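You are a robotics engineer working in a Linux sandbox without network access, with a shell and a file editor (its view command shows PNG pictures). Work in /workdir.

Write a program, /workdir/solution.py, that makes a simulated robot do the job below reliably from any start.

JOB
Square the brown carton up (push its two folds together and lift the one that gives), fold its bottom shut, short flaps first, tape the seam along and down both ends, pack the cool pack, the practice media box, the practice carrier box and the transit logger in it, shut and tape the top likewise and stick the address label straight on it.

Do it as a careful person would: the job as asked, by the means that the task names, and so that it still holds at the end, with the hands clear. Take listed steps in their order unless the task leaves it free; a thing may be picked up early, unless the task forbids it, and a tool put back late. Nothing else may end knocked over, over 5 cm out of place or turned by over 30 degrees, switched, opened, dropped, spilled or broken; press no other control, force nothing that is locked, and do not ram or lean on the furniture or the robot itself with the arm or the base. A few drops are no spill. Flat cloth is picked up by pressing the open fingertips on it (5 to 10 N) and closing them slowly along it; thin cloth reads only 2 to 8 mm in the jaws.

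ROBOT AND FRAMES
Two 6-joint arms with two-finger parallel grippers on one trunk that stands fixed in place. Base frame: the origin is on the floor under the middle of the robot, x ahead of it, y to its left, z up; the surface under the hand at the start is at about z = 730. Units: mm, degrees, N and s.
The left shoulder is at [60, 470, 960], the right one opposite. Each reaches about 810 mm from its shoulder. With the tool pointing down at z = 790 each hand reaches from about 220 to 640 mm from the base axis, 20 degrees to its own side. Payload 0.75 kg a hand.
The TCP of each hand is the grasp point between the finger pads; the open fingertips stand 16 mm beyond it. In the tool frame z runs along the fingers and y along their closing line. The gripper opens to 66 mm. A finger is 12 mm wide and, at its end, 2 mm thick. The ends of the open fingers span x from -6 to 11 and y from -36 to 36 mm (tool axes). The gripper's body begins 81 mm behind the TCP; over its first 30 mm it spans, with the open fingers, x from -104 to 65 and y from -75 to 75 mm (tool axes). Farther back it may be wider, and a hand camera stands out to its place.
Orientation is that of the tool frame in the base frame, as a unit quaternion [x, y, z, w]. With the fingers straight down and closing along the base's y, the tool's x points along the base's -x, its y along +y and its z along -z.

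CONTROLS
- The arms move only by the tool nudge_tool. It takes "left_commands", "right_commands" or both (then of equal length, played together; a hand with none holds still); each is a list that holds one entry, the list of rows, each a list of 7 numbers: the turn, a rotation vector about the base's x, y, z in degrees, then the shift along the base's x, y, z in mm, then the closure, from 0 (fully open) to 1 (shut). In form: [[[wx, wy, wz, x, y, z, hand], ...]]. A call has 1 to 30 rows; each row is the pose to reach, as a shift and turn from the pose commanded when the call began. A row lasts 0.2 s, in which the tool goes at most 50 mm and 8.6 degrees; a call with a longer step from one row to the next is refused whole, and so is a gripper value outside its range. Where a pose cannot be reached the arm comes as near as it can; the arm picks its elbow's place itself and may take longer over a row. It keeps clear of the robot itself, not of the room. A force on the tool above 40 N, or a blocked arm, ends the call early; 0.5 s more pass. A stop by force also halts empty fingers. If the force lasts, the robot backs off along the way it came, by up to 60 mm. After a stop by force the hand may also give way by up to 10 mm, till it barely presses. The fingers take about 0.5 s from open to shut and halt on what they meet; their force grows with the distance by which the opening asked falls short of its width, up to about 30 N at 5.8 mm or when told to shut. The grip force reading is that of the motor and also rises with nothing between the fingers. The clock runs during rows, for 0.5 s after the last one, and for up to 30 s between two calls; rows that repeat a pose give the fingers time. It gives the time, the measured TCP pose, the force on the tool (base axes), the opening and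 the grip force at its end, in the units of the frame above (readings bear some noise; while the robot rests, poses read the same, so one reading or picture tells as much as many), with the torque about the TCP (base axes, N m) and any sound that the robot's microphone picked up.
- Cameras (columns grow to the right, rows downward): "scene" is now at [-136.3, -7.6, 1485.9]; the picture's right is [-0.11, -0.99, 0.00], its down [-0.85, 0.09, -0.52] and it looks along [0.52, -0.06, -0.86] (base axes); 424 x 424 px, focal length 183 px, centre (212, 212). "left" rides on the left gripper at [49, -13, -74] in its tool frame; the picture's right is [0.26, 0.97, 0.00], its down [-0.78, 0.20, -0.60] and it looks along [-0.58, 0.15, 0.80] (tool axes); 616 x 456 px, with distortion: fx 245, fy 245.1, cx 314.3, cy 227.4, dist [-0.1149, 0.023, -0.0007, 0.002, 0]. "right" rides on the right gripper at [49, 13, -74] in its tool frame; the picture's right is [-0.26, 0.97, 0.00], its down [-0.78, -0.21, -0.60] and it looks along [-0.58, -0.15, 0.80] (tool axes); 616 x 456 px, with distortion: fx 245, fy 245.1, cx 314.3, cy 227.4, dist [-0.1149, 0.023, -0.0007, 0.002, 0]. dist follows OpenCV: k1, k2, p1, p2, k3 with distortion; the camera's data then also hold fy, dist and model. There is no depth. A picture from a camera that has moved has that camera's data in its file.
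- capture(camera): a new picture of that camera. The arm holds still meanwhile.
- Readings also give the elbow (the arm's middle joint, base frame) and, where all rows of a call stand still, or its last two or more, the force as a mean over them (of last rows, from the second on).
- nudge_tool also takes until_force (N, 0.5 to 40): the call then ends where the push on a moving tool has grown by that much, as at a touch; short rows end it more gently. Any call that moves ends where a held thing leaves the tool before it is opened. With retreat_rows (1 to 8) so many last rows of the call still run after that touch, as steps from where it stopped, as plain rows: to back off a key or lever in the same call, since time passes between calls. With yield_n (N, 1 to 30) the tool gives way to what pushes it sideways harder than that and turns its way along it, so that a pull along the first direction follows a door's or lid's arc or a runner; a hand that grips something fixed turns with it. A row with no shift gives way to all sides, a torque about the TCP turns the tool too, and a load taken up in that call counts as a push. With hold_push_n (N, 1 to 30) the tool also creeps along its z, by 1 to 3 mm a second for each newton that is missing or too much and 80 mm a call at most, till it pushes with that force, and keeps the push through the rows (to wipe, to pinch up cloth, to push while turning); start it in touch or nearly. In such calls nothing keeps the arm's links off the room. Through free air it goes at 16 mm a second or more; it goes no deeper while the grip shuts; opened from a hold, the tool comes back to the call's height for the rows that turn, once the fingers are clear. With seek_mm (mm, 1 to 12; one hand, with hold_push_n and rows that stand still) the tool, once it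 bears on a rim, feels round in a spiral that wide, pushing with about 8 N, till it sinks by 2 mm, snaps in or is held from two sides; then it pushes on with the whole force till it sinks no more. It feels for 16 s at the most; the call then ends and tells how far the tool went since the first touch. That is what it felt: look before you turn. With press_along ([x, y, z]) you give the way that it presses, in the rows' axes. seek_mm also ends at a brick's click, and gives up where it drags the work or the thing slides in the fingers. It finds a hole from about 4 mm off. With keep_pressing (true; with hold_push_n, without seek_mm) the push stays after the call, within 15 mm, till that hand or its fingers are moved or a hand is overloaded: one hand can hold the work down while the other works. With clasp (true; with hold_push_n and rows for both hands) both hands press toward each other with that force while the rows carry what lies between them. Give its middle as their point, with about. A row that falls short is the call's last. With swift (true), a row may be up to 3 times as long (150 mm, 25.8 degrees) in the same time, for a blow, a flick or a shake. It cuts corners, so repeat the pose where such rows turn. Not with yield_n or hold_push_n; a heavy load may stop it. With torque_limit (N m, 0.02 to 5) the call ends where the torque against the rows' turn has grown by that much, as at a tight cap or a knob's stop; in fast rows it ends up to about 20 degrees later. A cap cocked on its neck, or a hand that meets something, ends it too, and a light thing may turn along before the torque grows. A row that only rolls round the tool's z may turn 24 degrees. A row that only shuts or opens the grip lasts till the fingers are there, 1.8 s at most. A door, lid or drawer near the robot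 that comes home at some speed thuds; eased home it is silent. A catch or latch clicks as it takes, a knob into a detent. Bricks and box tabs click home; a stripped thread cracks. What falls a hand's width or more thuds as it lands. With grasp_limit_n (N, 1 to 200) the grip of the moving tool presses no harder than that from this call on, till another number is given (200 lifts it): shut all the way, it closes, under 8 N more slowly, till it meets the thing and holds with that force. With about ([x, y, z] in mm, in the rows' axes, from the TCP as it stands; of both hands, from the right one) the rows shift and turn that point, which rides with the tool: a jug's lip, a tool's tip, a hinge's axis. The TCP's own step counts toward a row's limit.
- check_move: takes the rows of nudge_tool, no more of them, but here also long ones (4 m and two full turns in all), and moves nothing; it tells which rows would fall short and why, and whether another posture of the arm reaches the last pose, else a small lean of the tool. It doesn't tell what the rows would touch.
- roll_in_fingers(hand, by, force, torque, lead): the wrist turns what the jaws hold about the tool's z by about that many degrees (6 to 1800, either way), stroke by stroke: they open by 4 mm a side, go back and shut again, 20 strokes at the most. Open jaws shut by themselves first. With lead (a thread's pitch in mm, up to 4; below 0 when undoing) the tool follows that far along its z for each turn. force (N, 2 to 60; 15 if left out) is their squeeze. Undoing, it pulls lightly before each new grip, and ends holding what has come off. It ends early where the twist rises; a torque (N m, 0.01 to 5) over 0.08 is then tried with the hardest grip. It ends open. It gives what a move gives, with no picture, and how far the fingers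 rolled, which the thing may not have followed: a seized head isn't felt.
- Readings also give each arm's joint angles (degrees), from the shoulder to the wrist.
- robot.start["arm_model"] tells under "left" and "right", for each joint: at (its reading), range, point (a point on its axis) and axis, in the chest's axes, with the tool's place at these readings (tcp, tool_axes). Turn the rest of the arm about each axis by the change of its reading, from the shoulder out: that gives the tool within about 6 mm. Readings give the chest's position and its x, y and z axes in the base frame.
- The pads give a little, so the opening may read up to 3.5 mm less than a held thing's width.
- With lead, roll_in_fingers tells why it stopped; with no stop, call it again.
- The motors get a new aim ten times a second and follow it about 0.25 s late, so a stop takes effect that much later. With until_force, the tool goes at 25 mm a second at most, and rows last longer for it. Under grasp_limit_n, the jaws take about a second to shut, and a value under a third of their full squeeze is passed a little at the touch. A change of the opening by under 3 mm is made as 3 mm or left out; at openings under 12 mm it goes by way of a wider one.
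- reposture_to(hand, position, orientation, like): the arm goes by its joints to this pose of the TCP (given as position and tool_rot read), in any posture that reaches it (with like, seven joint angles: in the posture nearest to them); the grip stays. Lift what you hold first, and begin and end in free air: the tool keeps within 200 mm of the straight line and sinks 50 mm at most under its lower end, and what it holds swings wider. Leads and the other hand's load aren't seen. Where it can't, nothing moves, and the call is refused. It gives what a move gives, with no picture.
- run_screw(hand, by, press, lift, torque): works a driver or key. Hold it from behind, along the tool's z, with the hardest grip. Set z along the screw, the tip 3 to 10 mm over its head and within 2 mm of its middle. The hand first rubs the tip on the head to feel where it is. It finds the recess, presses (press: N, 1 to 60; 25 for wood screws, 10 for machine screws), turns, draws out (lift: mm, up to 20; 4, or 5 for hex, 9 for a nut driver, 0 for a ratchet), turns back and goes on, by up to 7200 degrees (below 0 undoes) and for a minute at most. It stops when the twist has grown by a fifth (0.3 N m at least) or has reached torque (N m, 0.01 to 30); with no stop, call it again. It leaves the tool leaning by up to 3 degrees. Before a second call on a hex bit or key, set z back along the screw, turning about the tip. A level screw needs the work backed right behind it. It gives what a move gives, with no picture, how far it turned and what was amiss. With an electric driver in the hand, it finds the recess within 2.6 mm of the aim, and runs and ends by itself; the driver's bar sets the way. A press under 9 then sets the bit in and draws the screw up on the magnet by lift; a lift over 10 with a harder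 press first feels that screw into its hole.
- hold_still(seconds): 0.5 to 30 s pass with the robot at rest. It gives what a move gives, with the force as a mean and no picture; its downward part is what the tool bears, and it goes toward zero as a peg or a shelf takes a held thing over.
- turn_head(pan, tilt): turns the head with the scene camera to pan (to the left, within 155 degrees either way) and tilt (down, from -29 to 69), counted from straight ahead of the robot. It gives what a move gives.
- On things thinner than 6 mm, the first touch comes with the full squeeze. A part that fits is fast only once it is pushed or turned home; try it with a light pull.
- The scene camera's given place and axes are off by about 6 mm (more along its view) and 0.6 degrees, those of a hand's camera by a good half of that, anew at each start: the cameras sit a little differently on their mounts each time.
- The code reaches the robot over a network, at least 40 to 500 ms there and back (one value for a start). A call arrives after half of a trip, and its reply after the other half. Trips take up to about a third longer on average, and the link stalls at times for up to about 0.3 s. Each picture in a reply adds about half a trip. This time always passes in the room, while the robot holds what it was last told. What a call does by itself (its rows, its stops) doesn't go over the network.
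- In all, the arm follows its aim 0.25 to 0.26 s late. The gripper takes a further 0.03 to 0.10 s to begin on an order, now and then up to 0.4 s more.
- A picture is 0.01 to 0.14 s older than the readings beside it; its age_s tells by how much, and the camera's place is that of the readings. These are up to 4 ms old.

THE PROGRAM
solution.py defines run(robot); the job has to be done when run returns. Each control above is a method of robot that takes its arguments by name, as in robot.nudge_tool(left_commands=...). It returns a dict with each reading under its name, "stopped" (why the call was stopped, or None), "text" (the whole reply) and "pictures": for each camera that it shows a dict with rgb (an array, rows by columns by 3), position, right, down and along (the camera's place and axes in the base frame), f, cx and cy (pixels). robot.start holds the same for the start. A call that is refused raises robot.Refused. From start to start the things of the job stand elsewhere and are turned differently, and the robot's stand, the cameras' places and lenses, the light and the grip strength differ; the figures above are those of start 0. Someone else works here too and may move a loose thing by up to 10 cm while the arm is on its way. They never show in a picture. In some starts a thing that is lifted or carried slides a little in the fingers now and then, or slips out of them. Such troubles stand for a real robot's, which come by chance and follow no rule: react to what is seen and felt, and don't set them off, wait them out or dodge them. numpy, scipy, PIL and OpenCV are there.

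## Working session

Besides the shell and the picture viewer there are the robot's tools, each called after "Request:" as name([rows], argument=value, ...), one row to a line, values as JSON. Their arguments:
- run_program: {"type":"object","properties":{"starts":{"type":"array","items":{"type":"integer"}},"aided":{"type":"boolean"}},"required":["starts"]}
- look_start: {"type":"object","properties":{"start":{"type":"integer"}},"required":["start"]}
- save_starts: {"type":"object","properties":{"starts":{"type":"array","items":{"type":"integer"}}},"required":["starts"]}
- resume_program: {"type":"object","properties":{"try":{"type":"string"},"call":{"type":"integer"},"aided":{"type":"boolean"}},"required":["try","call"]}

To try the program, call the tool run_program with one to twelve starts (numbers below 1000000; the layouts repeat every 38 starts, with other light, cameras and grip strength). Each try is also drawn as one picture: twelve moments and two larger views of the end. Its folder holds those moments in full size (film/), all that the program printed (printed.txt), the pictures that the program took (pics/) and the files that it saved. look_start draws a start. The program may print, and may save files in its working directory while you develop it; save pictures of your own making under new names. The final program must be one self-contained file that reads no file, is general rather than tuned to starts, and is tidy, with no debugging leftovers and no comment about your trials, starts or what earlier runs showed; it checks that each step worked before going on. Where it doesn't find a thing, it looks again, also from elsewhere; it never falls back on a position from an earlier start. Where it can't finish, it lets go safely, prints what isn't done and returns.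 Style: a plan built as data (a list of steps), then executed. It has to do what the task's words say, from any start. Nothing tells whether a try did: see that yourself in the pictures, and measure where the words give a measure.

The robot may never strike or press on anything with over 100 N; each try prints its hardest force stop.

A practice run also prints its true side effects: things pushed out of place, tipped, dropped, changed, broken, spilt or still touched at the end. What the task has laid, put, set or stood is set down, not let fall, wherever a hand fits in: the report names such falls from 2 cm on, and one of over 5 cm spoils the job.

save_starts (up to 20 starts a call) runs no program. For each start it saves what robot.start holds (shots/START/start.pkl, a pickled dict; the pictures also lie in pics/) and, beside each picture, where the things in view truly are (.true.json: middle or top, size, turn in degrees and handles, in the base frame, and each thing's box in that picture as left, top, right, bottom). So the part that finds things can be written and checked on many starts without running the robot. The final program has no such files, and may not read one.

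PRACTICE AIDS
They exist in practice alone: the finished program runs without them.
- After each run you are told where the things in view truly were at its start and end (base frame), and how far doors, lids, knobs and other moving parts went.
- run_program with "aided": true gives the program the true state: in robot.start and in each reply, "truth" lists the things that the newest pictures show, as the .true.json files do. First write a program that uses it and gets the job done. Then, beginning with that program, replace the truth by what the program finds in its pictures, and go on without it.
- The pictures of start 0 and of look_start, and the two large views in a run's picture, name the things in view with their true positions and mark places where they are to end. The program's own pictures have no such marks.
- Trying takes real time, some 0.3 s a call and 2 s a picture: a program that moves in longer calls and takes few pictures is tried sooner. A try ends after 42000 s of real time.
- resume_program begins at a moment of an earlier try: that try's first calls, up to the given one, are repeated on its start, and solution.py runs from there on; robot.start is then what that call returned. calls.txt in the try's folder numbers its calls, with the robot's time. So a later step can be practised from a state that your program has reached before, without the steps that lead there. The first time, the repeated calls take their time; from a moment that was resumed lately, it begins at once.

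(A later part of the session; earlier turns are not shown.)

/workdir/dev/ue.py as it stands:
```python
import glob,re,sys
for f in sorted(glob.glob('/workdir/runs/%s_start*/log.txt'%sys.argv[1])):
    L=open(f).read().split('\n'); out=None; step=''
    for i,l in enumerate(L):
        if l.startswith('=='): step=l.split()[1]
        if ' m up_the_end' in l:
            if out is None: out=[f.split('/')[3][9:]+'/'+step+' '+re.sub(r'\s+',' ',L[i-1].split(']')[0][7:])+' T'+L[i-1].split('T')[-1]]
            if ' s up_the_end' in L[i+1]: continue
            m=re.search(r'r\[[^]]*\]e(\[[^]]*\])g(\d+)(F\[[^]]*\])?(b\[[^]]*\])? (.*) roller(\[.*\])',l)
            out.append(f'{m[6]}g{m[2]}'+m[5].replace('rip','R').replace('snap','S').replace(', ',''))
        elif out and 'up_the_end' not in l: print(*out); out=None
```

```bash
cd /workdir && cat src/a_base.py src/f_job.py
```

```text
"""Erect, fill, tape and label a carton with a two-armed robot. Units: mm, degrees, N."""
import contextlib
import itertools
from collections import namedtuple

import cv2
import numpy as np
from scipy.optimize import least_squares
from scipy.spatial.transform import Rotation


class Trouble(Exception):
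    """A step did not turn out as it should."""


class Overload(Trouble):
    """The robot ended a move because of the force that it read."""


# ---------------------------------------------------------------- geometry

X, Y, Z = np.eye(3)
ZERO = np.zeros(3)
TABLE = 730.0
FINGER = 16.0
OPEN, SHUT = 0.0, 1.0


def vec(*values):
    return np.array(values, float)


def norm(v):
    return float(np.linalg.norm(v))


def unit(v):
    return np.asarray(v, float) / max(norm(v), 1e-9)


def cos_sin(angle):
    return np.cos(np.radians(angle)), np.sin(np.radians(angle))


def bearing(y, x):
    return np.degrees(np.arctan2(y, x))


def rot_x(angle):
    c, s = cos_sin(angle)
    return np.array([[1, 0, 0], [0, c, -s], [0, s, c]])


def rot_y(angle):
    c, s = cos_sin(angle)
    return np.array([[c, 0, s], [0, 1, 0], [-s, 0, c]])


def rot_z(angle):
    c, s = cos_sin(angle)
    return np.array([[c, -s, 0], [s, c, 0], [0, 0, 1]])


def rotation(turn):
    return cv2.Rodrigues(np.radians(np.asarray(turn, float)))[0]


def turn_of(R):
    return np.degrees(Rotation.from_matrix(R).as_rotvec())


def frame(z, x):
    """Axes with the given z and an x as near as can be to the given one."""
    z = unit(z)
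    y = unit(np.cross(z, x))
    return np.column_stack([np.cross(y, z), y, z])


def corners(low, high):
    return np.array(list(itertools.product(*zip(low, high))), float)


def skin(low, high, pitch=18):
    """Points spread over the surface of an axis-aligned block."""
    axes = [np.linspace(a, b, int(abs(b - a) / pitch) + 2) for a, b in zip(low, high)]
    points = np.array(list(itertools.product(*axes)))
    return points[(np.isclose(points, low) | np.isclose(points, high)).any(1)]


class Place(namedtuple("Place", "x y yaw z", defaults=(0.0,))):
    """A level frame, z above the table."""

    @property
    def R(self):
        return rot_z(self.yaw)

    def world(self, points):
        return np.asarray(points, float) @ self.R.T + (self.x, self.y, TABLE + self.z)

    def local(self, points):
        return (points - self.world(ZERO)) @ self.R

    def tip(self, point, R, force=ZERO, grip=OPEN, finger=0):
        """The pose with the fingertips (or one finger's, -1 or 1) at a point, all given in this frame."""
        return self.pose(point, R, vec(0, 34 * finger, FINGER), force, grip)

    def pose(self, point, R, lever=ZERO, force=ZERO, grip=None):
        """The pose that brings the lever's end, which rides with the tool, to a point and pushes there."""
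        return Pose(self.world(point - R @ lever), self.R @ R, grip, self.R @ force, lever)

    def toward(self, other, share):
        return Place(*(a + (b - a) * share for a, b in zip(self, other)))

    def aligned(self, other):
        """Turned by half turns, to lie most like the other."""
        return self._replace(yaw=self.yaw - 180 * round((self.yaw - other.yaw) / 180))

    def distance(self, other):
        return np.hypot(self.x - other.x, self.y - other.y) + 100 * np.radians(abs(self.aligned(other).yaw - other.yaw))


class Block(namedtuple("Block", "place low high")):
    """An obstacle, given by two corners in a frame on the table."""

    def gap(self, points):
        local = self.place.local(points)
        outside = np.maximum(vec(*self.low) - local, local - self.high)
        return (np.linalg.norm(np.maximum(outside, 0), axis=1) + np.minimum(outside.max(1), 0)).min()


class Pose(namedtuple("Pose", "p R grip force lever", defaults=(None, ZERO, ZERO))):
    """A pose of the TCP, the closure, and the force that the tool is to exert at a point in tool axes."""

    @property
    def tip(self):
        return self.p + self.R[:, 2] * FINGER

    def shifted(self, shift):
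        return Pose(self.p + shift, self.R, self.grip, ZERO, self.lever)

    def gripping(self, grip):
        return self._replace(grip=grip)


DOWN = frame(-Z, -X)


def sideways(arm, lean):
    """A hand that leans toward its own side, with its closing line along x."""
    return rot_x(-arm.side * lean) @ rot_z(90 * arm.side) @ DOWN


def closure(opening):
    return max(0.0, 1 - opening / 66)


# ---------------------------------------------------------------- one arm

UPPER_ARM, FOREARM, HAND, ELBOW_KINK = 305.9, 300.0, 199.7, 11.25
JOINT_RANGE = np.array([[-175, 175], [-104, 70], [ELBOW_KINK + 5, 178], [-175, 175], [-105, 126], [-175, 175]])
JOINT_STIFFNESS = vec(70, 170, 190, 65, 90, 30)  # N m per radian
JOINT_FRICTION = vec(0.15, 0.72, 0.42, 0.33, 0.33, 0.25)  # degrees by which a moving joint trails
JOINT_SAG = vec(0, 0.13, 0.11, 0.5, 0.5, 1.3)  # degrees per N m of the arm's own weight
NO_LOAD = (0.0, ZERO), np.zeros((0, 3))
HAND_BODY = np.vstack([skin((-32, -75, -110), (32, 75, -81)), skin((-104, -22, -130), (-32, 22, -85)),
                       skin((32, -31, -100), (65, 31, -70)), skin((-35, -35, -235), (35, 35, -110), 40)])


def hand_points(grip):
    """Points on the hand's surface, in tool axes."""
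    half = 33 * (1 - grip)
    sections = [(FINGER, -6, 11, 2.5), (-2, -12, 15, 8), (-20, -17, 20, 14), (-38, -23, 24, 19), (-58, -28, 28, 26)]
    fingers = [(x, side * (half + y), z) for z, back, front, thick in sections
               for x in (back, 2, front) for y in (0, thick) for side in (1, -1)]
    return np.vstack([fingers, HAND_BODY])


class Arm:
    """Kinematics, calibration and servo model of one arm. Its joint angles and poses are the true ones."""

    def __init__(self, name):
        self.name = name
        self.side = 1 if name == "left" else -1
        self.shoulder = self.given_shoulder = vec(60, 470 * self.side, 960)
        self.tilt = np.eye(3)
        self.encoder_error = np.zeros(6)
        self.slack = np.zeros(6)
        self.bias = np.zeros(6)
        self.load, self.carried = NO_LOAD  # weight and where it acts, and points on the carried thing, in tool axes
        self.q = self.now = self.gap = self.wrench = None  # as measured
        self.goal = self.goal_q = None  # as wanted
        self.drive = self.aim = None  # as told to the motors, without and with the allowance for friction
        self.doubt = 1.0  # how far the aim is in doubt, from 0 to 1

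    def chain(self, q):
        """The TCP's position and axes, and each joint's axis and a point on it."""
        s = -self.side
        waist = self.tilt @ rot_z(s * q[0])
        forearm = waist @ rot_y(q[1] + q[2])
        rolled = forearm @ rot_z(s * q[3])
        R = rolled @ rot_y(q[4]) @ rot_z(s * q[5])
        elbow = self.shoulder + (waist @ rot_y(q[1] + ELBOW_KINK))[:, 2] * UPPER_ARM
        wrist = elbow + forearm[:, 2] * FOREARM
        axes = np.array([s * Z, waist[:, 1], waist[:, 1], s * forearm[:, 2], rolled[:, 1], s * R[:, 2]])
        return wrist + R[:, 2] * HAND, R, axes, np.array([self.shoulder, self.shoulder, elbow, elbow, wrist, wrist])

    def pose(self, q, grip=None):
        return Pose(*self.chain(q)[:2], grip)

    def joints(self, pose, near=None):
        """Joint angles for a pose: the wrist bent its usual way, or whichever way lies nearer to near."""
        s = -self.side
        wrist = (pose.p - pose.R[:, 2] * HAND - self.shoulder) @ self.tilt
        waist = bearing(wrist[1], wrist[0])
        cosine = (wrist @ wrist - UPPER_ARM ** 2 - FOREARM ** 2) / (2 * UPPER_ARM * FOREARM)
        elbow = np.degrees(np.arccos(np.clip(cosine, -1, 0.985)))
        c, n = cos_sin(elbow)
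        lean = bearing(np.hypot(*wrist[:2]), wrist[2]) - bearing(FOREARM * n, UPPER_ARM + FOREARM * c)
        M = (self.tilt @ rot_z(waist) @ rot_y(lean + elbow)).T @ pose.R
        bend = np.degrees(np.arccos(np.clip(M[2, 2], -1, 1)))
        ways = [vec(s * waist, lean - ELBOW_KINK, elbow + ELBOW_KINK, s * bearing(w * M[1, 2], w * M[0, 2]),
                    w * bend, s * bearing(w * M[2, 1], -w * M[2, 0])) for w in (1, -1)]
        return ways[0] if near is None else min(ways, key=lambda q: abs(q - near).sum())

    def margin(self, q):
        """Degrees to the nearest joint limit, or to a stretched arm."""
        read = q - self.encoder_error
        return min((read - JOINT_RANGE[:, 0]).min(), (JOINT_RANGE[:, 1] - read).min(), q[2] - ELBOW_KINK - 16)

    def give(self, q, force=ZERO, lever=ZERO):
        """How far the motors' aims must lie beyond q to bear the arm and its load and to exert the force."""
        p, R, axes, pivots = self.chain(q)
        shoulder, elbow, wrist = pivots[::2]

        def torque(point, push):
            return (np.cross(point - pivots, push) * axes).sum(1) / 1000

        masses = ((1, 0.79, shoulder + 0.74 * (elbow - shoulder)), (3, 0.73, elbow + 0.62 * (wrist - elbow)),
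                  (5, 0.91, wrist + R @ vec(-16, 0, 93)))
        weight = sum(torque(point, Z * 9.81 * mass) * (np.arange(6) <= joint) for joint, mass, point in masses)
        effort = torque(p + R @ lever, force) + torque(p + R @ self.load[1], Z * self.load[0])
        return JOINT_SAG * weight + np.degrees(effort / JOINT_STIFFNESS)

    def mounted(self, p, R):
        """A pose as the robot gives it, moved along with the error of the arm's mount."""
        return Pose(self.shoulder + self.tilt @ (p - self.given_shoulder), self.tilt @ R)

    def read(self, reply):
        pose = self.mounted(reply[self.name + "_position"], Rotation.from_quat(reply[self.name + "_tool_rot"]).as_matrix())
        self.q = self.joints(pose, np.delete(vec(*reply[self.name + "_joint angles"]), 2)) + self.encoder_error
        self.gap = reply[self.name + "_finger_gap"]
        self.now = self.pose(self.q, closure(self.gap))
        self.wrench = vec(*reply[self.name + "_ft_force"], *reply[self.name + "_moment"])

    def find_aim(self):
        """Work out the motors' present aims from the torque that they make."""
        p, _, axes, pivots = self.chain(self.q - self.encoder_error)
        torque = ((np.cross(p - pivots, self.wrench[:3]) / 1000 + self.wrench[3:]) * axes).sum(1)
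        unloaded = self.give(self.q, -Z * self.load[0], self.load[1])
        self.aim = self.q - self.encoder_error + unloaded - np.degrees(torque / JOINT_STIFFNESS)
        self.bias, self.doubt = np.zeros(6), 0.9

    def refine_aim(self):
        """After a long move through free air, what the arm has missed tells where its aim truly is."""
        self.aim = self.aim + self.doubt * np.clip(self.q - self.goal_q - self.bias, -2, 2)
        self.doubt = max(self.doubt / (1 + self.doubt), 0.1)

    def start_afresh(self, grip):
        self.goal, self.goal_q = self.now.gripping(grip), self.q
        self.drive = self.q - self.encoder_error + self.give(self.q)

    def command(self, q, pose):
        """The motors' aims and the closure that bring the arm to q and have it do what the pose says."""
        drive = q - self.encoder_error + self.give(q, pose.force, pose.lever)
        self.slack = np.clip(self.slack + (drive - self.drive) / 0.15, -1, 1)
        self.drive, self.goal, self.goal_q = drive, pose, q
        return np.clip(drive + self.slack * JOINT_FRICTION + self.bias, *JOINT_RANGE.T), pose.grip

    def miss(self):
        """How far the fingertips and the carried thing are from where they should be."""
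        points = np.vstack([corners((0, -35, FINGER), (0, 35, FINGER)), self.carried])
        return np.linalg.norm(points @ (self.now.R - self.goal.R).T + self.now.p - self.goal.p, axis=1).max()

    def surface(self, pose):
        """Points on the hand and on what it carries."""
        return np.vstack([hand_points(pose.grip or OPEN), self.carried]) @ pose.R.T + pose.p


# ---------------------------------------------------------------- what is known, and keeping it up to date

LEAFLET_ZONE = Block(ROOM, (665, -420, 0), (999, 330, 275))
CALIBRATION_POSTURES = (((55, 10, 60, 5, 80, 45), (50, -10, 60, -20, 85, 95)),
                        ((50, -10, 125, -40, 45, -20), (60, -5, 140, -95, 70, 45)),
                        ((35, 5, 70, 0, 65, -10), (55, 0, 130, -65, 60, 60)),
                        ((15, -20, 125, 45, 35, -10), (40, 15, 70, -20, 45, 55)),
                        ((-10, -20, 110, 70, 80, 15), (10, -15, 80, 0, 70, 25)),
                        ((-5, 5, 60, 55, 105, 20), (10, -25, 120, 55, 70, 20)))
LOOKOUTS = {"left": (((330, 380, 1080), (430, 280, 740)), ((400, 290, 1100), (470, 110, 740)), ((380, 520, 1060), (400, 450, 740))),
            "right": (((330, -470, 1080), (420, -440, 760)), ((400, -380, 1100), (450, -260, 740)), ((360, -620, 1060), (380, -580, 780)))}


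class Job:
    """The robot, and where the things are."""

    def __init__(self, robot):
        self.rig = Rig(robot)
        self.places = {}
        self.box = None
        self.held = {}  # for each arm that holds something, how to put it down again
        self.moved_aside = set()
        self.attempt = 0
        self.slant = 26.5  # at which the end walls of the half opened carton are thought to stand
        self.taped = False  # whether tape holds the upper flaps shut
        self.gun_fell = False
        self.heap = 0  # how much higher than planned things may lie in the carton
        self.flat_spot = self.folding_spot = self.table_edge = self.gun_home = self.gun = None

    def obstacles(self, but=None):
        blocks = [block for thing, place in self.places.items() if thing is not but for block in thing.blocks(place)]
        return [LEAFLET_ZONE, *blocks] + ([self.box.block()] if self.box else [])

    def travel(self, station, **pace):
        self.rig.travel(station, self.obstacles(), **pace)

    def park(self, *arms, lookout=0):
        poses = {arm: camera_at(arm, *np.array(LOOKOUTS[arm.name][lookout]), Y * arm.side) for arm in arms}
        self.travel({arm: pose.gripping(SHUT if arm in self.held else OPEN) for arm, pose in poses.items()})

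    def find(self, thing, *arms, retreat=()):
        """Look for a thing from where the hands are and, if need be, from elsewhere."""
        for lookout in (None, 1, 2, 0):
            if lookout == 1:
                self.rig.move(*retreat, speed=20)
            if lookout is not None:
                self.park(*arms, lookout=lookout)
            place = locate(thing, self.rig.look("scene", *arms), self.places.get(thing))
            if place:
                self.places[thing] = place
                return place
        raise Trouble(f"the {thing.name} is not to be seen")

    def see_box(self, **steps):
        box, agreement = self.box.fitted(self.rig.look("scene", *(arm for arm in self.rig.arms if arm not in self.held)), **steps)
        if agreement < 0.78:
            raise Trouble("the carton does not stand as it should")
        self.box = box
        return box

    def approach(self, thing, *stations, within=2.0, **steps):
        """Go up to a thing (None is the opened carton) by way of stations, each a function of the thing's place.

        The thing is looked at from each station. If it has been moved, the hands go back and begin anew.
        """
        for _ in range(5):
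            trail = []
            for station in stations:
                before = self.places[thing] if thing else self.box
                poses = station(before)
                if trail:
                    self.rig.move(poses, speed=20 if len(trail) == 1 else 10)
                else:
                    self.travel(poses)
                now = self.find(thing, *poses, retreat=trail[::-1]) if thing else self.see_box(**steps)
                there = all(norm(arm.goal.p - pose.p) < 20 for arm, pose in poses.items())
                if not there or Place(*now[:3]).distance(Place(*before[:3])) > (12 if trail else 25):
                    break
                if trail:
                    if any(arm.miss() > 12 for arm in poses):
                        raise Trouble("something is in the hands' way")
                    self.rig.settle(*poses, within=within, tries=2)
                trail.append(poses)
            else:
                return now
            if there:
                self.rig.move(*trail[::-1], speed=20)
        raise Trouble("things keep moving")


def survey(job):
    rig = job.rig
    views = rig.look(*rig.arms)
    for postures in CALIBRATION_POSTURES:
        rig.travel({arm: arm.pose(vec(*q), OPEN) for arm, q in zip(rig.arms, postures)}, [])
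        views += rig.look(*rig.arms)
    half_view = bearing(200, rig.robot.start["pictures"]["scene"]["f"])
    rig.read(rig.robot.turn_head(pan=-5, tilt=float(71 - half_view)))  # the lens resolves best near its edge
    job.park(*rig.arms)
    views += rig.look("scene", *rig.arms)
    if calibrate(list(rig.cameras.values()), views) > 0.6:
        raise Trouble("the cameras do not agree")
    for arm in rig.arms:
        arm.read(rig.reply)
        arm.start_afresh(OPEN)
    for view in views[-3:]:
        view.camera.white = table_colour(view)
    for thing, arm in [(FLAT, rig.left), (GUN, rig.right), (LABEL, rig.right), *((item, rig.left) for item in ITEMS)]:
        job.places[thing] = locate(thing, [view for view in views[-3:] if view.camera.arm in (arm, None)]) or job.find(thing, arm)
    choose_spots(job)


def choose_spots(job):
    job.gun_home = job.places[GUN]
    roll = job.gun_home.world(GUN_HUB)
    job.flat_spot = Place(390, max(roll[1] + 363, -45), 0)
    job.folding_spot = Place(365, max(job.flat_spot.y - 25, -40), 3)
    job.table_edge = max(job.places[item].y + item.width / 2 for item in ITEMS) + 35


# ---------------------------------------------------------------- handling the things to pack

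Grasp = namedtuple("Grasp", "turn lean offset")  # about the vertical, about the closing line, and along the item


def hand_on(item, place, grasp, roll=0.0):
    R = rot_y(roll) @ rot_x(-grasp.lean) @ rot_z(-90) @ DOWN
    point = (-FINGER * R[0, 2], grasp.offset, min(max(item.height, 22), 32))
    return place._replace(yaw=place.yaw + grasp.turn).pose(point, R, grip=closure(item.width + 18))


def easiest(job, item, choices):
    """Of pairs of place and grasp, the one that leaves the left hand most room: that room, the pair, the hand's pose."""
    arm, blocks, rated = job.rig.left, job.obstacles(but=item), []
    for (place, grasp), roll in itertools.product(choices, (0, 12, -12)):
        pose = hand_on(item, place, grasp, roll)
        points = hand_points(pose.grip) @ pose.R.T + pose.p
        reach = min(min(arm.margin(q), q[4] - 14) for q in (arm.joints(pose), arm.joints(pose.shifted(Z * 75)))) - 3
        room = min(8, reach, STAND_PLATE.gap(points) - 28, *(block.gap(points) + 3 for block in blocks))
        rated.append((room - 0.3 * abs(roll) - 0.05 * abs(grasp.lean) + 0.01 * reach, room, place, grasp, pose))
    return max(rated, key=lambda entry: entry[0])[1:]


def pick(job, item, grasps):
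    """Take an item off the table with the left hand. Gives the grasp used."""
    rig, arm = job.rig, job.rig.left
    first = grasp = None

    def above(place):
        nonlocal first, grasp
        _, first, grasp, pose = easiest(job, item, [(place, choice) for choice in grasps])
        return {arm: pose.shifted(Z * 75)}

    def lower(by):
        return lambda place: {arm: easiest(job, item, [(place.aligned(first), grasp)])[3].shifted(Z * by)}

    place = job.approach(item, above, lower(32), lower(0))
    pose = arm.goal
    rig.move({arm: pose.gripping(SHUT)}, hold=4, grasp_limit_n=10)
    check_hold(arm, item)
    del job.places[item]
    job.held[arm] = item, place, pose
    arm.carried = (place.world(corners(*item.bulk[0])) - pose.p) @ pose.R
    arm.load = (1.0, ZERO)
    rig.move({arm: arm.goal.shifted(Z * 75)}, speed=15)
    check_hold(arm, item)
    return grasp


def check_hold(arm, item):
    if not -6 < arm.gap - item.width < 4:
        raise Trouble(f"the {item.name} is not squarely in the fingers")


def set_down(job, arm, place, pose):
    """Lower what the hand holds onto its place from just above the pose, let go and rise."""
    rig = job.rig
    rig.move({arm: pose.shifted(Z * 14).gripping(SHUT)}, speed=14)
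    rig.settle(arm, tries=2)
    with contextlib.suppress(Overload):
        rig.move({arm: pose.gripping(SHUT)}, speed=5)
    job.places[job.held.pop(arm)[0]] = place
    arm.load, arm.carried = NO_LOAD
    rig.move({arm: arm.goal.gripping(pose.grip)}, hold=2, grasp_limit_n=200)
    rig.move({arm: pose.shifted(Z * 75)}, speed=18)


def footprint(item, place):
    return place.world(skin(*item.bulk[0], pitch=25))


def move_aside(job, item, keep_clear):
    """Put an item on a free and handy part of the table."""
    others = job.obstacles(but=item)

    def room(place):
        points = footprint(item, place)
        gaps = [min(block.gap(points) for block in others) - 18, min(block.gap(points) for block in keep_clear),
                job.table_edge - points[:, 1].max(), points[:, 0].min() - 270]
        return min(*gaps, 20) + 0.1 * min(gaps[0], 40) - 0.01 * abs(place.x - 420)

    spots = itertools.product(range(310, 571, 20), range(230, int(job.table_edge), 15), (0, 45, 90, 135))
    spots = sorted(itertools.starmap(Place, spots), key=room)[-4:]
    grasp = pick(job, item, [Grasp(turn, lean, 0) for turn in (90, -90) for lean in (0, 15, -15, 30, -30)])
    _, spot, _, pose = easiest(job, item, [(spot._replace(yaw=spot.yaw + turn), grasp) for spot in spots for turn in (0, 180)])
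    job.travel({job.rig.left: pose.shifted(Z * 65).gripping(SHUT)}, speed=30)
    check_hold(job.rig.left, item)
    set_down(job, job.rig.left, spot, pose)
    job.moved_aside.add(item)


def working_room(job):
    """Where the carton and the left hand need to be."""
    y = job.flat_spot.y
    return [Block(ROOM, (0, -300, -50), (540, max(y + 175, 200), 300)), Block(ROOM, (0, -300, 28), (500, y + 310, 300)),
            Block(ROOM, (305, -300, 16), (420, job.folding_spot.y + 275, 300))]


def clear_room(job):
    keep_clear = working_room(job) + [Block(place, (-135, -258, -50), (135, 120, 99)) for place in sliding_way(job)[1:]]
    for item in sorted(ITEMS, key=lambda item: -item.height):
        depth = -min(block.gap(footprint(item, job.places[item])) for block in keep_clear)
        if depth > (25 if item in job.moved_aside else 4):
            move_aside(job, item, keep_clear)


def pack(job, item, y, floor, lean, offset):
    """Put an item into the carton, y along it and floor above the table."""
    rig, arm = job.rig, job.rig.left
    grasps = [Grasp(turn, lean, offset) for turn in (90, -90)]
    if job.attempt and (job.box.holds(job.places[item], 22) or job.box.holds(job.find(item, arm))):
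        del job.places[item]
        job.heap = 14
        return
    floor += job.heap
    if easiest(job, item, [(job.places[item], grasp) for grasp in grasps])[0] < 0:
        move_aside(job, item, working_room(job)[:1])
    pick(job, item, grasps)

    def berth(box):
        return Place(*box.middle.world((0, y, 0))[:2], box.yaw, floor)

    def inside(box, lift=0.0, tip=0.0):
        pose = hand_on(item, berth(box), Grasp(0, lean + tip, offset))
        return pose.shifted(Z * lift).gripping(SHUT) if lift else pose

    over = 222 - floor
    box = job.approach(None, lambda box: {arm: inside(box, over, 12)}, near=8, far=8)
    check_hold(arm, item)
    rig.move({arm: inside(box, over - 45, 4)}, speed=20)
    rig.settle(arm)
    rig.move({arm: inside(box, 60)}, speed=20)
    pose = inside(box)
    set_down(job, arm, berth(box), pose)
    rig.move({arm: inside(box, over - 45, 4).gripping(pose.grip)}, {arm: inside(box, over, 12).gripping(pose.grip)})
    del job.places[item]
```

```bash
cd /workdir && python3 dev/ue.py 109; cat src/mk.py; cat dev/ed.py
```

```text
115/7 5.3 1.9 T[6 0 12 7 -1] [-1 -123 -52]g20R [-5 -119 -13]g20RR
115/17 -0.3 0.8 T[-2 0 11 1 0] [-2 -121 -51]g20R [-4 -120 -11]g20RR
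118/7 3.5 1.1 T[1 1 10 4 0] [1 -122 -47]g20R [-2 -119 -8]g20RR
118/17 5.4 1.6 T[3 2 10 7 -1] [-2 -121 -50]g20R [-4 -118 -9]g20RR
119/7 -0.8 1.6 T[4 -1 12 2 0] [-1 -118 -48]g20 [-4 -113 -9]g21 [-4 -115 -49]g20 [-8 -110 -10]g21 [1 -109 -51]g21 [-1 -103 -12]g22
119/7 5.3 1.6 T[7 -1 11 8 0] [-3 -117 -51]g20 [-6 -112 -12]g21 [-7 -113 -51]g21 [-10 -109 -12]g21 [1 -109 -51]g21 [-3 -104 -12]g22R
119/17 7.5 2.5 T[10 -2 11 10 1] [-2 -117 -50]g20 [-5 -114 -10]g21R
119/17 -5.7 2.2 T[9 -2 16 -3 0] [-2 -114 -49]g20R [-3 -112 -8]g21RR
119/17 -4.8 3.2 T[5 -2 15 -2 0] [-3 -116 -53]g20R [-5 -113 -11]g21R
120/7 6.1 0.9 T[1 1 11 8 0] [-3 -121 -51]g20R [-6 -119 -11]g20RR
120/17 4.8 1.5 T[3 2 10 7 0] [0 -121 -51]g20R [-3 -118 -10]g20R
122/7 5.2 1.1 T[0 0 9 7 -1] [-4 -119 -51]g20R [-6 -116 -11]g20 [-8 -117 -51]g20 [-11 -114 -11]g20 [0 -111 -50]g21 [-3 -107 -11]g21R
122/17 0.6 1.  T[5 0 15 4 -1] [-1 -116 -51]g19R [-4 -114 -11]g19R
128/7 5.6 0.6 T[3 3 10 7 -1] [1 -121 -48]g20R [-1 -118 -9]g20RR
128/17  6. -0.1 T[1 2 10 6 -1] [2 -120 -51]g20R [0 -119 -10]g20SRSRR
56/7 5.3 2.5 T[1 1 8 7 1] [-2 -119 -51]g21R [-6 -115 -11]g21R
56/17 -3.1 1.9 T[0 1 9 -3 0] [-1 -117 -50]g21R [-1 -113 -9]g21 [-4 -113 -51]g21SR [-6 -111 -12]g21 [4 -113 -51]g21 [0 -109 -10]g21
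56/17 -1.1 1.4 T[1 1 10 1 0] [-3 -113 -51]g21R [-5 -112 -10]g21 [-1 -114 -45]g21 [-5 -111 -5]g21 [4 -110 -50]g21 [-1 -106 -10]g21
56/17 1.4 0.1 T[-3 0 8 1 0] [-4 -117 -50]g21R [-5 -115 -7]g21RR
56/17 -11.3 0.2 T[-3 1 9 -11 1] [0 -115 -50]g20R [0 -112 -10]g20R
76/7 5.2 0.6 T[1 0 12 6 0] [-2 -121 -52]g20R [-4 -120 -12]g20RR
76/17 5.8 0.4 T[4 0 14 8 -1] [-2 -120 -52]g19R [-3 -119 -9]g19RR
78/7 3.7 0.9 T[-3 1 9 3 0] [-4 -118 -54]g22 [-7 -114 -15]g22R
86/7 6. 0.4 T[-1 0 9 7 0] [0 -119 -48]g20R [-4 -116 -9]g21RR
86/7 4.4 0.3 T[2 0 9 7 -1] [-1 -120 -47]g20R [-4 -116 -6]g20RR
86/17 4.1 0.6 T[4 1 9 6 -1] [-1 -117 -51]g20R [-4 -113 -10]g20RR
88/7 4.7 2.  T[5 0 13 7 -1] [-1 -120 -51]g20R [-5 -116 -11]g21RR
88/17 -3. 1.7 T[4 0 16 0 0] [0 -119 -50]g19R [-3 -116 -11]g20RR
95/7 4.4 1.4 T[3 -1 11 7 -1] [-2 -122 -52]g20R [-6 -118 -12]g20RR
"""mk.py final | mk.py dev [LAST=n] [TRIES=n] [WATCH=a,b] [CK=runs/NNN_startS/ckI.pkl] [FIRST=name] [EXTRA=file]"""
import sys,glob,base64,zlib,pickle
s=''.join(open(f).read() for f in sorted(glob.glob('/workdir/src/[a-z]_*.py')))
if sys.argv[1]=='dev':
    o=dict(a.split('=') for a in sys.argv[2:]); st=None
    if 'CK' in o: raw=open(o['CK'],'rb').read(); st=base64.b64encode(zlib.compress(raw)); print('resume',pickle.loads(raw)[:2])
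    s+=open('/workdir/dev/addon.py').read()+f"LAST={o.get('LAST',99)}; TRIES={o.get('TRIES',9)}; WATCH={o.get('WATCH','').split(',')}; FIRST={o.get('FIRST')!r}; STATE={st!r}\n"
    if 'EXTRA' in o: s+=open(o['EXTRA']).read()
compile(s,'s','exec'); open('/workdir/solution.py','w').write(s)
def sub(f,*pairs):
    f='/workdir/'+f; s=open(f).read()
    for a,b in zip(pairs[::2],pairs[1::2]):
        assert s.count(a)==1,(f,a,s.count(a)); s=s.replace(a,b)
    open(f,'w').write(s)
def between(f,a,b,new):
    f='/workdir/'+f; s=open(f).read(); assert s.count(a)==1,(a,s.count(a)); i=s.index(a); j=s.index(b,i+1) if b else len(s)
    open(f,'w').write(s[:i]+new+s[j:])
```

```bash
cd /workdir && cat dev/ue.py dev/tq.sh; cat dev/addon.py
```

```text
import glob,re,sys
for f in sorted(glob.glob('/workdir/runs/%s_start*/log.txt'%sys.argv[1])):
    L=open(f).read().split('\n'); out=None; step=''
    for i,l in enumerate(L):
        if l.startswith('=='): step=l.split()[1]
        if ' m up_the_end' in l:
            if out is None: out=[f.split('/')[3][9:]+'/'+step+' '+re.sub(r'\s+',' ',L[i-1].split(']')[0][7:])+' T'+L[i-1].split('T')[-1]]
            if ' s up_the_end' in L[i+1]: continue
            m=re.search(r'r\[[^]]*\]e(\[[^]]*\])g(\d+)(F\[[^]]*\])?(b\[[^]]*\])? (.*) roller(\[.*\])',l)
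            out.append(f'{m[6]}g{m[2]}'+m[5].replace('rip','R').replace('snap','S').replace(', ',''))
        elif out and 'up_the_end' not in l: print(*out); out=None
#!/bin/bash
# usage: tq.sh RUN fromcall tocall
awk -v a=$2 -v b=$3 '/^[0-9]/{on=($1>=a&&$1<=b)} on' /workdir/runs/$1/log.txt | grep -v "^  box" | sed -E 's/^([0-9]+) [0-9]+ [mst] ([a-z_]+):[0-9]*([0-9]{2}) l\[[^r]*r\[[^]]*\]/\1 \2:\3 /; s/T\[([0-9 -]*)\] p.*/B[\1]/; s/b\[[^]]*\]//; s/  +/ /g' | awk '{printf "%s%s", (/^ /?"":"\n"), $0}' | sed -E 's/gun \[([^]]*)\] \[[^]]*\]/gun(\1)/' | cut -c1-${4:-170}; echo


# ======== DEV ADD-ON
import pickle,time,sys,base64,zlib
np.set_printoptions(precision=1,suppress=True,linewidth=220,legacy='1.21')
def I(v): return '['+' '.join('%d'%round(x) for x in np.ravel(v))+']'
def log(*a):
    with open('log.txt','a') as f: print(*a,file=f)
def caller():
    f=sys._getframe(2)
    while f.f_code.co_name in('travel','approach','park','<lambda>','wrapped','move','settle','find','see_box','lay','<dictcomp>','<listcomp>'): f=f.f_back
    return f.f_code.co_name,f.f_lineno
def true_box(T):
    th=[180-t['now'] if 'back' in n else t['now'] for n,t in T.items() if n.endswith('wall')]; th=th[0] if th else 90
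    c,s=cos_sin(th); M={'front':vec(0,75*c,-75*s-1.75),'back':vec(0,-75*c,75*s+1.75),'left':vec(0,110+1.75*s,1.75*c),'right':vec(0,-110-1.75*s,-1.75*c)}; A=[];B=[]
    for n,t in T.items():
        w=n.split()
        if n=='brown carton': A.append(M['front']); B.append(t['centre'])
        elif w[-1]=='wall': A.append(M[w[2]]); B.append(t['centre'])
        elif w[-1]=='flap': A.append(M[w[2]]+X*(1 if w[3]=='top' else -1)*(50.75 if w[2] in('front','back') else 47)); B.append(t['pivot'])
    if len(A)<3: return '?'
    A=np.array(A);B=SPY.mine(np.array(B,float)); R=Rotation.align_vectors(B-B.mean(0),A-A.mean(0))[0].as_matrix(); O=B.mean(0)-R@A.mean(0)-Z*TABLE
    fl=' '.join(''.join(w[0] for w in n.split()[2:4])+'%d'%t['now'] for n,t in sorted(T.items(),key=lambda a:a[0].split()[::-1]) if 'flap' in n and abs(t['now'])>2.5)
    yaw=bearing(-R[0,1],R[1,1]); u=rot_z(-yaw)@R[:,0]
    return f"T{I((*O[:2],yaw,O[2]))} p{bearing(-u[2],u[0]):.0f} r{R[2,1]*57.3:.0f} s{th-90:.0f} {fl}"
def true_place(thing,T,raw=False):
    n={GUN:'blue tape gun',FLAT:'brown carton'}.get(thing,thing.name); t=T.get(n)
    if not t: return None
    p=vec(*(t['handles'][0] if thing is GUN else t['centre'])); yaw=t['yaw']+90*(thing in(LABEL,FLAT))
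    return p if raw else vec(*SPY.mine(p)[:2],yaw+SPY.yaw,p[2]-TABLE,t['tilt'])
class Spy:
    def __init__(s,robot): s.r=robot; s.start=robot.start; s.Refused=robot.Refused; s.n=0; s.T={}; s.all={}; s.yaw=0; s.shift=ZERO; s.clock=0
    def mine(s,p): return p@rot_z(s.yaw).T+s.shift
    def __getattr__(s,name):
        def call(**k):
            s.n+=1; o=getattr(s.r,name)(**k)
            if name=='capture': s.T.update({t['name']:t for t in o.get('truth',[])}); s.all.update(s.T)
            else: s.T={}; s.clock=o.get('clock',0)
            if o.get('stopped'): log('  STOP',s.n,o['stopped'][:400])
            for l in o['text'].splitlines():
                if 'short' in l: log('  SHORT',s.n,l[:10],l[50:170])
            return o
        return call
def note(rig,kind):
    fn,line=caller(); job=JOB; F=job.box.rim if job.box and not job.box.pitch and fn not in('pick','take_gun') else job.places.get(FLAT,ROOM) if fn in('buckle','slide_flat') else ROOM
    heard=rig.heard[HEARD[0]:] if len(rig.heard)>=HEARD[0] else rig.heard; HEARD[0]=len(rig.heard); n=SPY.n; extra=''
    if fn in WATCH and kind=='m':
        SPY.capture(camera='scene'); extra=true_box(SPY.T)
        for a,h in job.held.items():
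            t=true_place(h[0],SPY.T); extra+=' held'+I(t) if t is not None else ''
            if h[0] is GUN and t is not None:
                t=SPY.T['blue tape gun']; o,c=(SPY.mine(vec(*p)) for p in (t['handles'][0],t['centre'])); G=a.now.R@GUN_HOLD.T; w=np.degrees(np.cross(unit((93,17.5,0)),unit((c-o)@G)))
                extra='R'+I(job.box.lid.local(c+G@rotation(w)@vec(141,-50.5,0)))+'w'+I(w[1:])+' '+extra
    if GUNS and job.held.get(rig.right,[0])[0] is GUN and job.box: extra='roller'+I(GUNS[-1].roller())+' '+extra
    log(n,'%.0f'%SPY.clock,kind,f'{fn}:{line}',*[a.name[0]+I(F.local(a.now.tip))+'e'+I((a.now.tip-a.goal.tip)@F.R)+('g%.0f'%a.gap if a.gap<64 else '')+('F'+I(a.wrench[:3]) if norm(a.wrench[:3])>22 else '')+('b'+I(a.bias*10) if abs(a.bias[1:3]).max()>.6 else '') for a in rig.arms],heard.strip(),extra)
def wrap(cls,name,after):
    f=getattr(cls,name)
    def wrapped(s,*a,**k):
        r=f(s,*a,**k); after(s,r,*a); return r
    setattr(cls,name,wrapped)
HEARD=[0]; GUNS=[]; JOB=SPY=None
wrap(Rig,'move',lambda s,r,*a:note(s,'m')); wrap(Rig,'travel',lambda s,r,*a:note(s,'t')); wrap(Rig,'settle',lambda s,r,*a:note(s,'s'))
wrap(Job,'find',lambda s,r,t,*a:log('  find',t.name,I(r[:3]),*['T'+I(p) for p in [true_place(t,SPY.T)] if p is not None]))
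wrap(Box,'fitted',lambda s,r,*a:log('  box',I(r[0][:4]),'s%.0f'%r[0].shear,I(r[0][6:10]),'%.2f'%r[1],true_box(SPY.T)))
wrap(HeldGun,'__init__',lambda s,r,*a:GUNS.append(s))
def gun_truth(s,r,*a):
    t=SPY.T.get('blue tape gun'); out=''
    if t:
        o,c=(GUN_HOLD@s.arm.now.R.T@(SPY.mine(vec(*p))-s.arm.now.p) for p in (t['handles'][0],t['centre'])); w=np.degrees(np.cross(unit((93,17.5,0)),unit(c-o))); out='T'+I((*(o+rotation(w)@vec(46,0,0)),*w[1:]))
    log('  gun',vec(*r),I(GUN_HOLD@s.in_tool(GUN_ROLLER,r)-GUN_ROLLER+GUN_GRIP),out)
wrap(HeldGun,'seen_slip',gun_truth)
_lab=see_label
def see_label(job):
    g=label_spot(job.box)
    try: r=_lab(job); log('  label',r); return r
    finally: t=true_place(LABEL,SPY.T); t is None or log('   true',I(g.local(vec(*t[:2],t[3]+TABLE))),'%.1f'%(t[2]-g.yaw),t[4])
_bare=bare_spots
def bare_spots(*a): r=_bare(*a); log('  bare',r); return r
def keep(rig,views,*a):
    with open('views.pkl','ab') as f:
        for k,v in enumerate(views): pickle.dump((SPY.n-len(views)+1+k,v.camera.name,v.camera.white,v.p,v.R,v.K,v.dist,v.camera.arm and tuple(v.camera.arm.now),dict(SPY.T),SPY.yaw,SPY.shift,JOB.box and tuple(JOB.box),caller()),f)
wrap(Rig,'look',keep)
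THINGS={t.name:t for t in (*ITEMS,GUN,LABEL,FLAT)}
def flat(o):
    if isinstance(o,Thing): return ('thing',o.name)
    if isinstance(o,Arm): return ('arm',o.name)
    if isinstance(o,dict): return ('dict',[(flat(k),flat(v)) for k,v in o.items()])
    if isinstance(o,(tuple,list,set)): return (type(o).__name__,[flat(x) for x in o])
    return ('raw',o)
def grow(o):
    k,v=o
    if k=='raw': return v
    if k=='thing': return THINGS[v]
    if k=='arm': return getattr(JOB.rig,v)
    if k=='dict': return {grow(a):grow(b) for a,b in v}
    v=[grow(x) for x in v]; return {'tuple':tuple,'list':list,'set':set}[k](v) if k in('tuple','list','set') else globals()[k](*v)
def holders(): return [JOB,*JOB.rig.arms,*JOB.rig.cameras.values()]
def run(robot):
    global JOB,SPY
    SPY=Spy(robot); JOB=job=Job(SPY); t0=time.time(); first=0
    if STATE:
        name,SPY.n,SPY.yaw,SPY.shift,state=pickle.loads(zlib.decompress(base64.b64decode(STATE))); first=[s.name for s in PLAN].index(FIRST or name)
        for h,d in zip(holders(),state): vars(h).update(grow(d))
    for i,step in list(enumerate(PLAN+[Step('end',None)]))[first:]:
        if i>first:
            job.rig.read(SPY.hold_still(seconds=.5))
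            pickle.dump((step.name,SPY.n,SPY.yaw,SPY.shift,[flat({k:v for k,v in vars(h).items() if k not in('rig','gun')}) for h in holders()]),open(f'ck{i}.pkl','wb'))
        log('==',i,step.name,'call',SPY.n,'clock %.0f'%SPY.clock,time.strftime('%T'))
        if i>LAST or not step.action: break
        def action(*a):
            try: return step.action(*a)
            except Trouble as t: log('!!',t); raise
            except Exception: import traceback; log('!!',traceback.format_exc()); raise
        if not perform(job,step._replace(action=action,tries=min(step.tries,TRIES))): print('GAVE UP at',i); break
        if i==0 and SPY.all:
            P=[(true_place(t,SPY.all,1),p) for t,p in job.places.items()]; A=np.array([a[:2] for a,p in P if a is not None]); B=np.array([p[:2] for a,p in P if a is not None]); a,b=A-A.mean(0),B-B.mean(0)
            SPY.yaw=bearing((a[:,0]*b[:,1]-a[:,1]*b[:,0]).sum(),(a*b).sum()); SPY.shift=vec(*B.mean(0),0)-rot_z(SPY.yaw)@vec(*A.mean(0),0)
            log('frame',SPY.yaw,SPY.shift,*[t.name[-11:]+I(p[:3])+I(p[:2]-true_place(t,SPY.all)[:2]) for t,p in job.places.items() if true_place(t,SPY.all) is not None])
```

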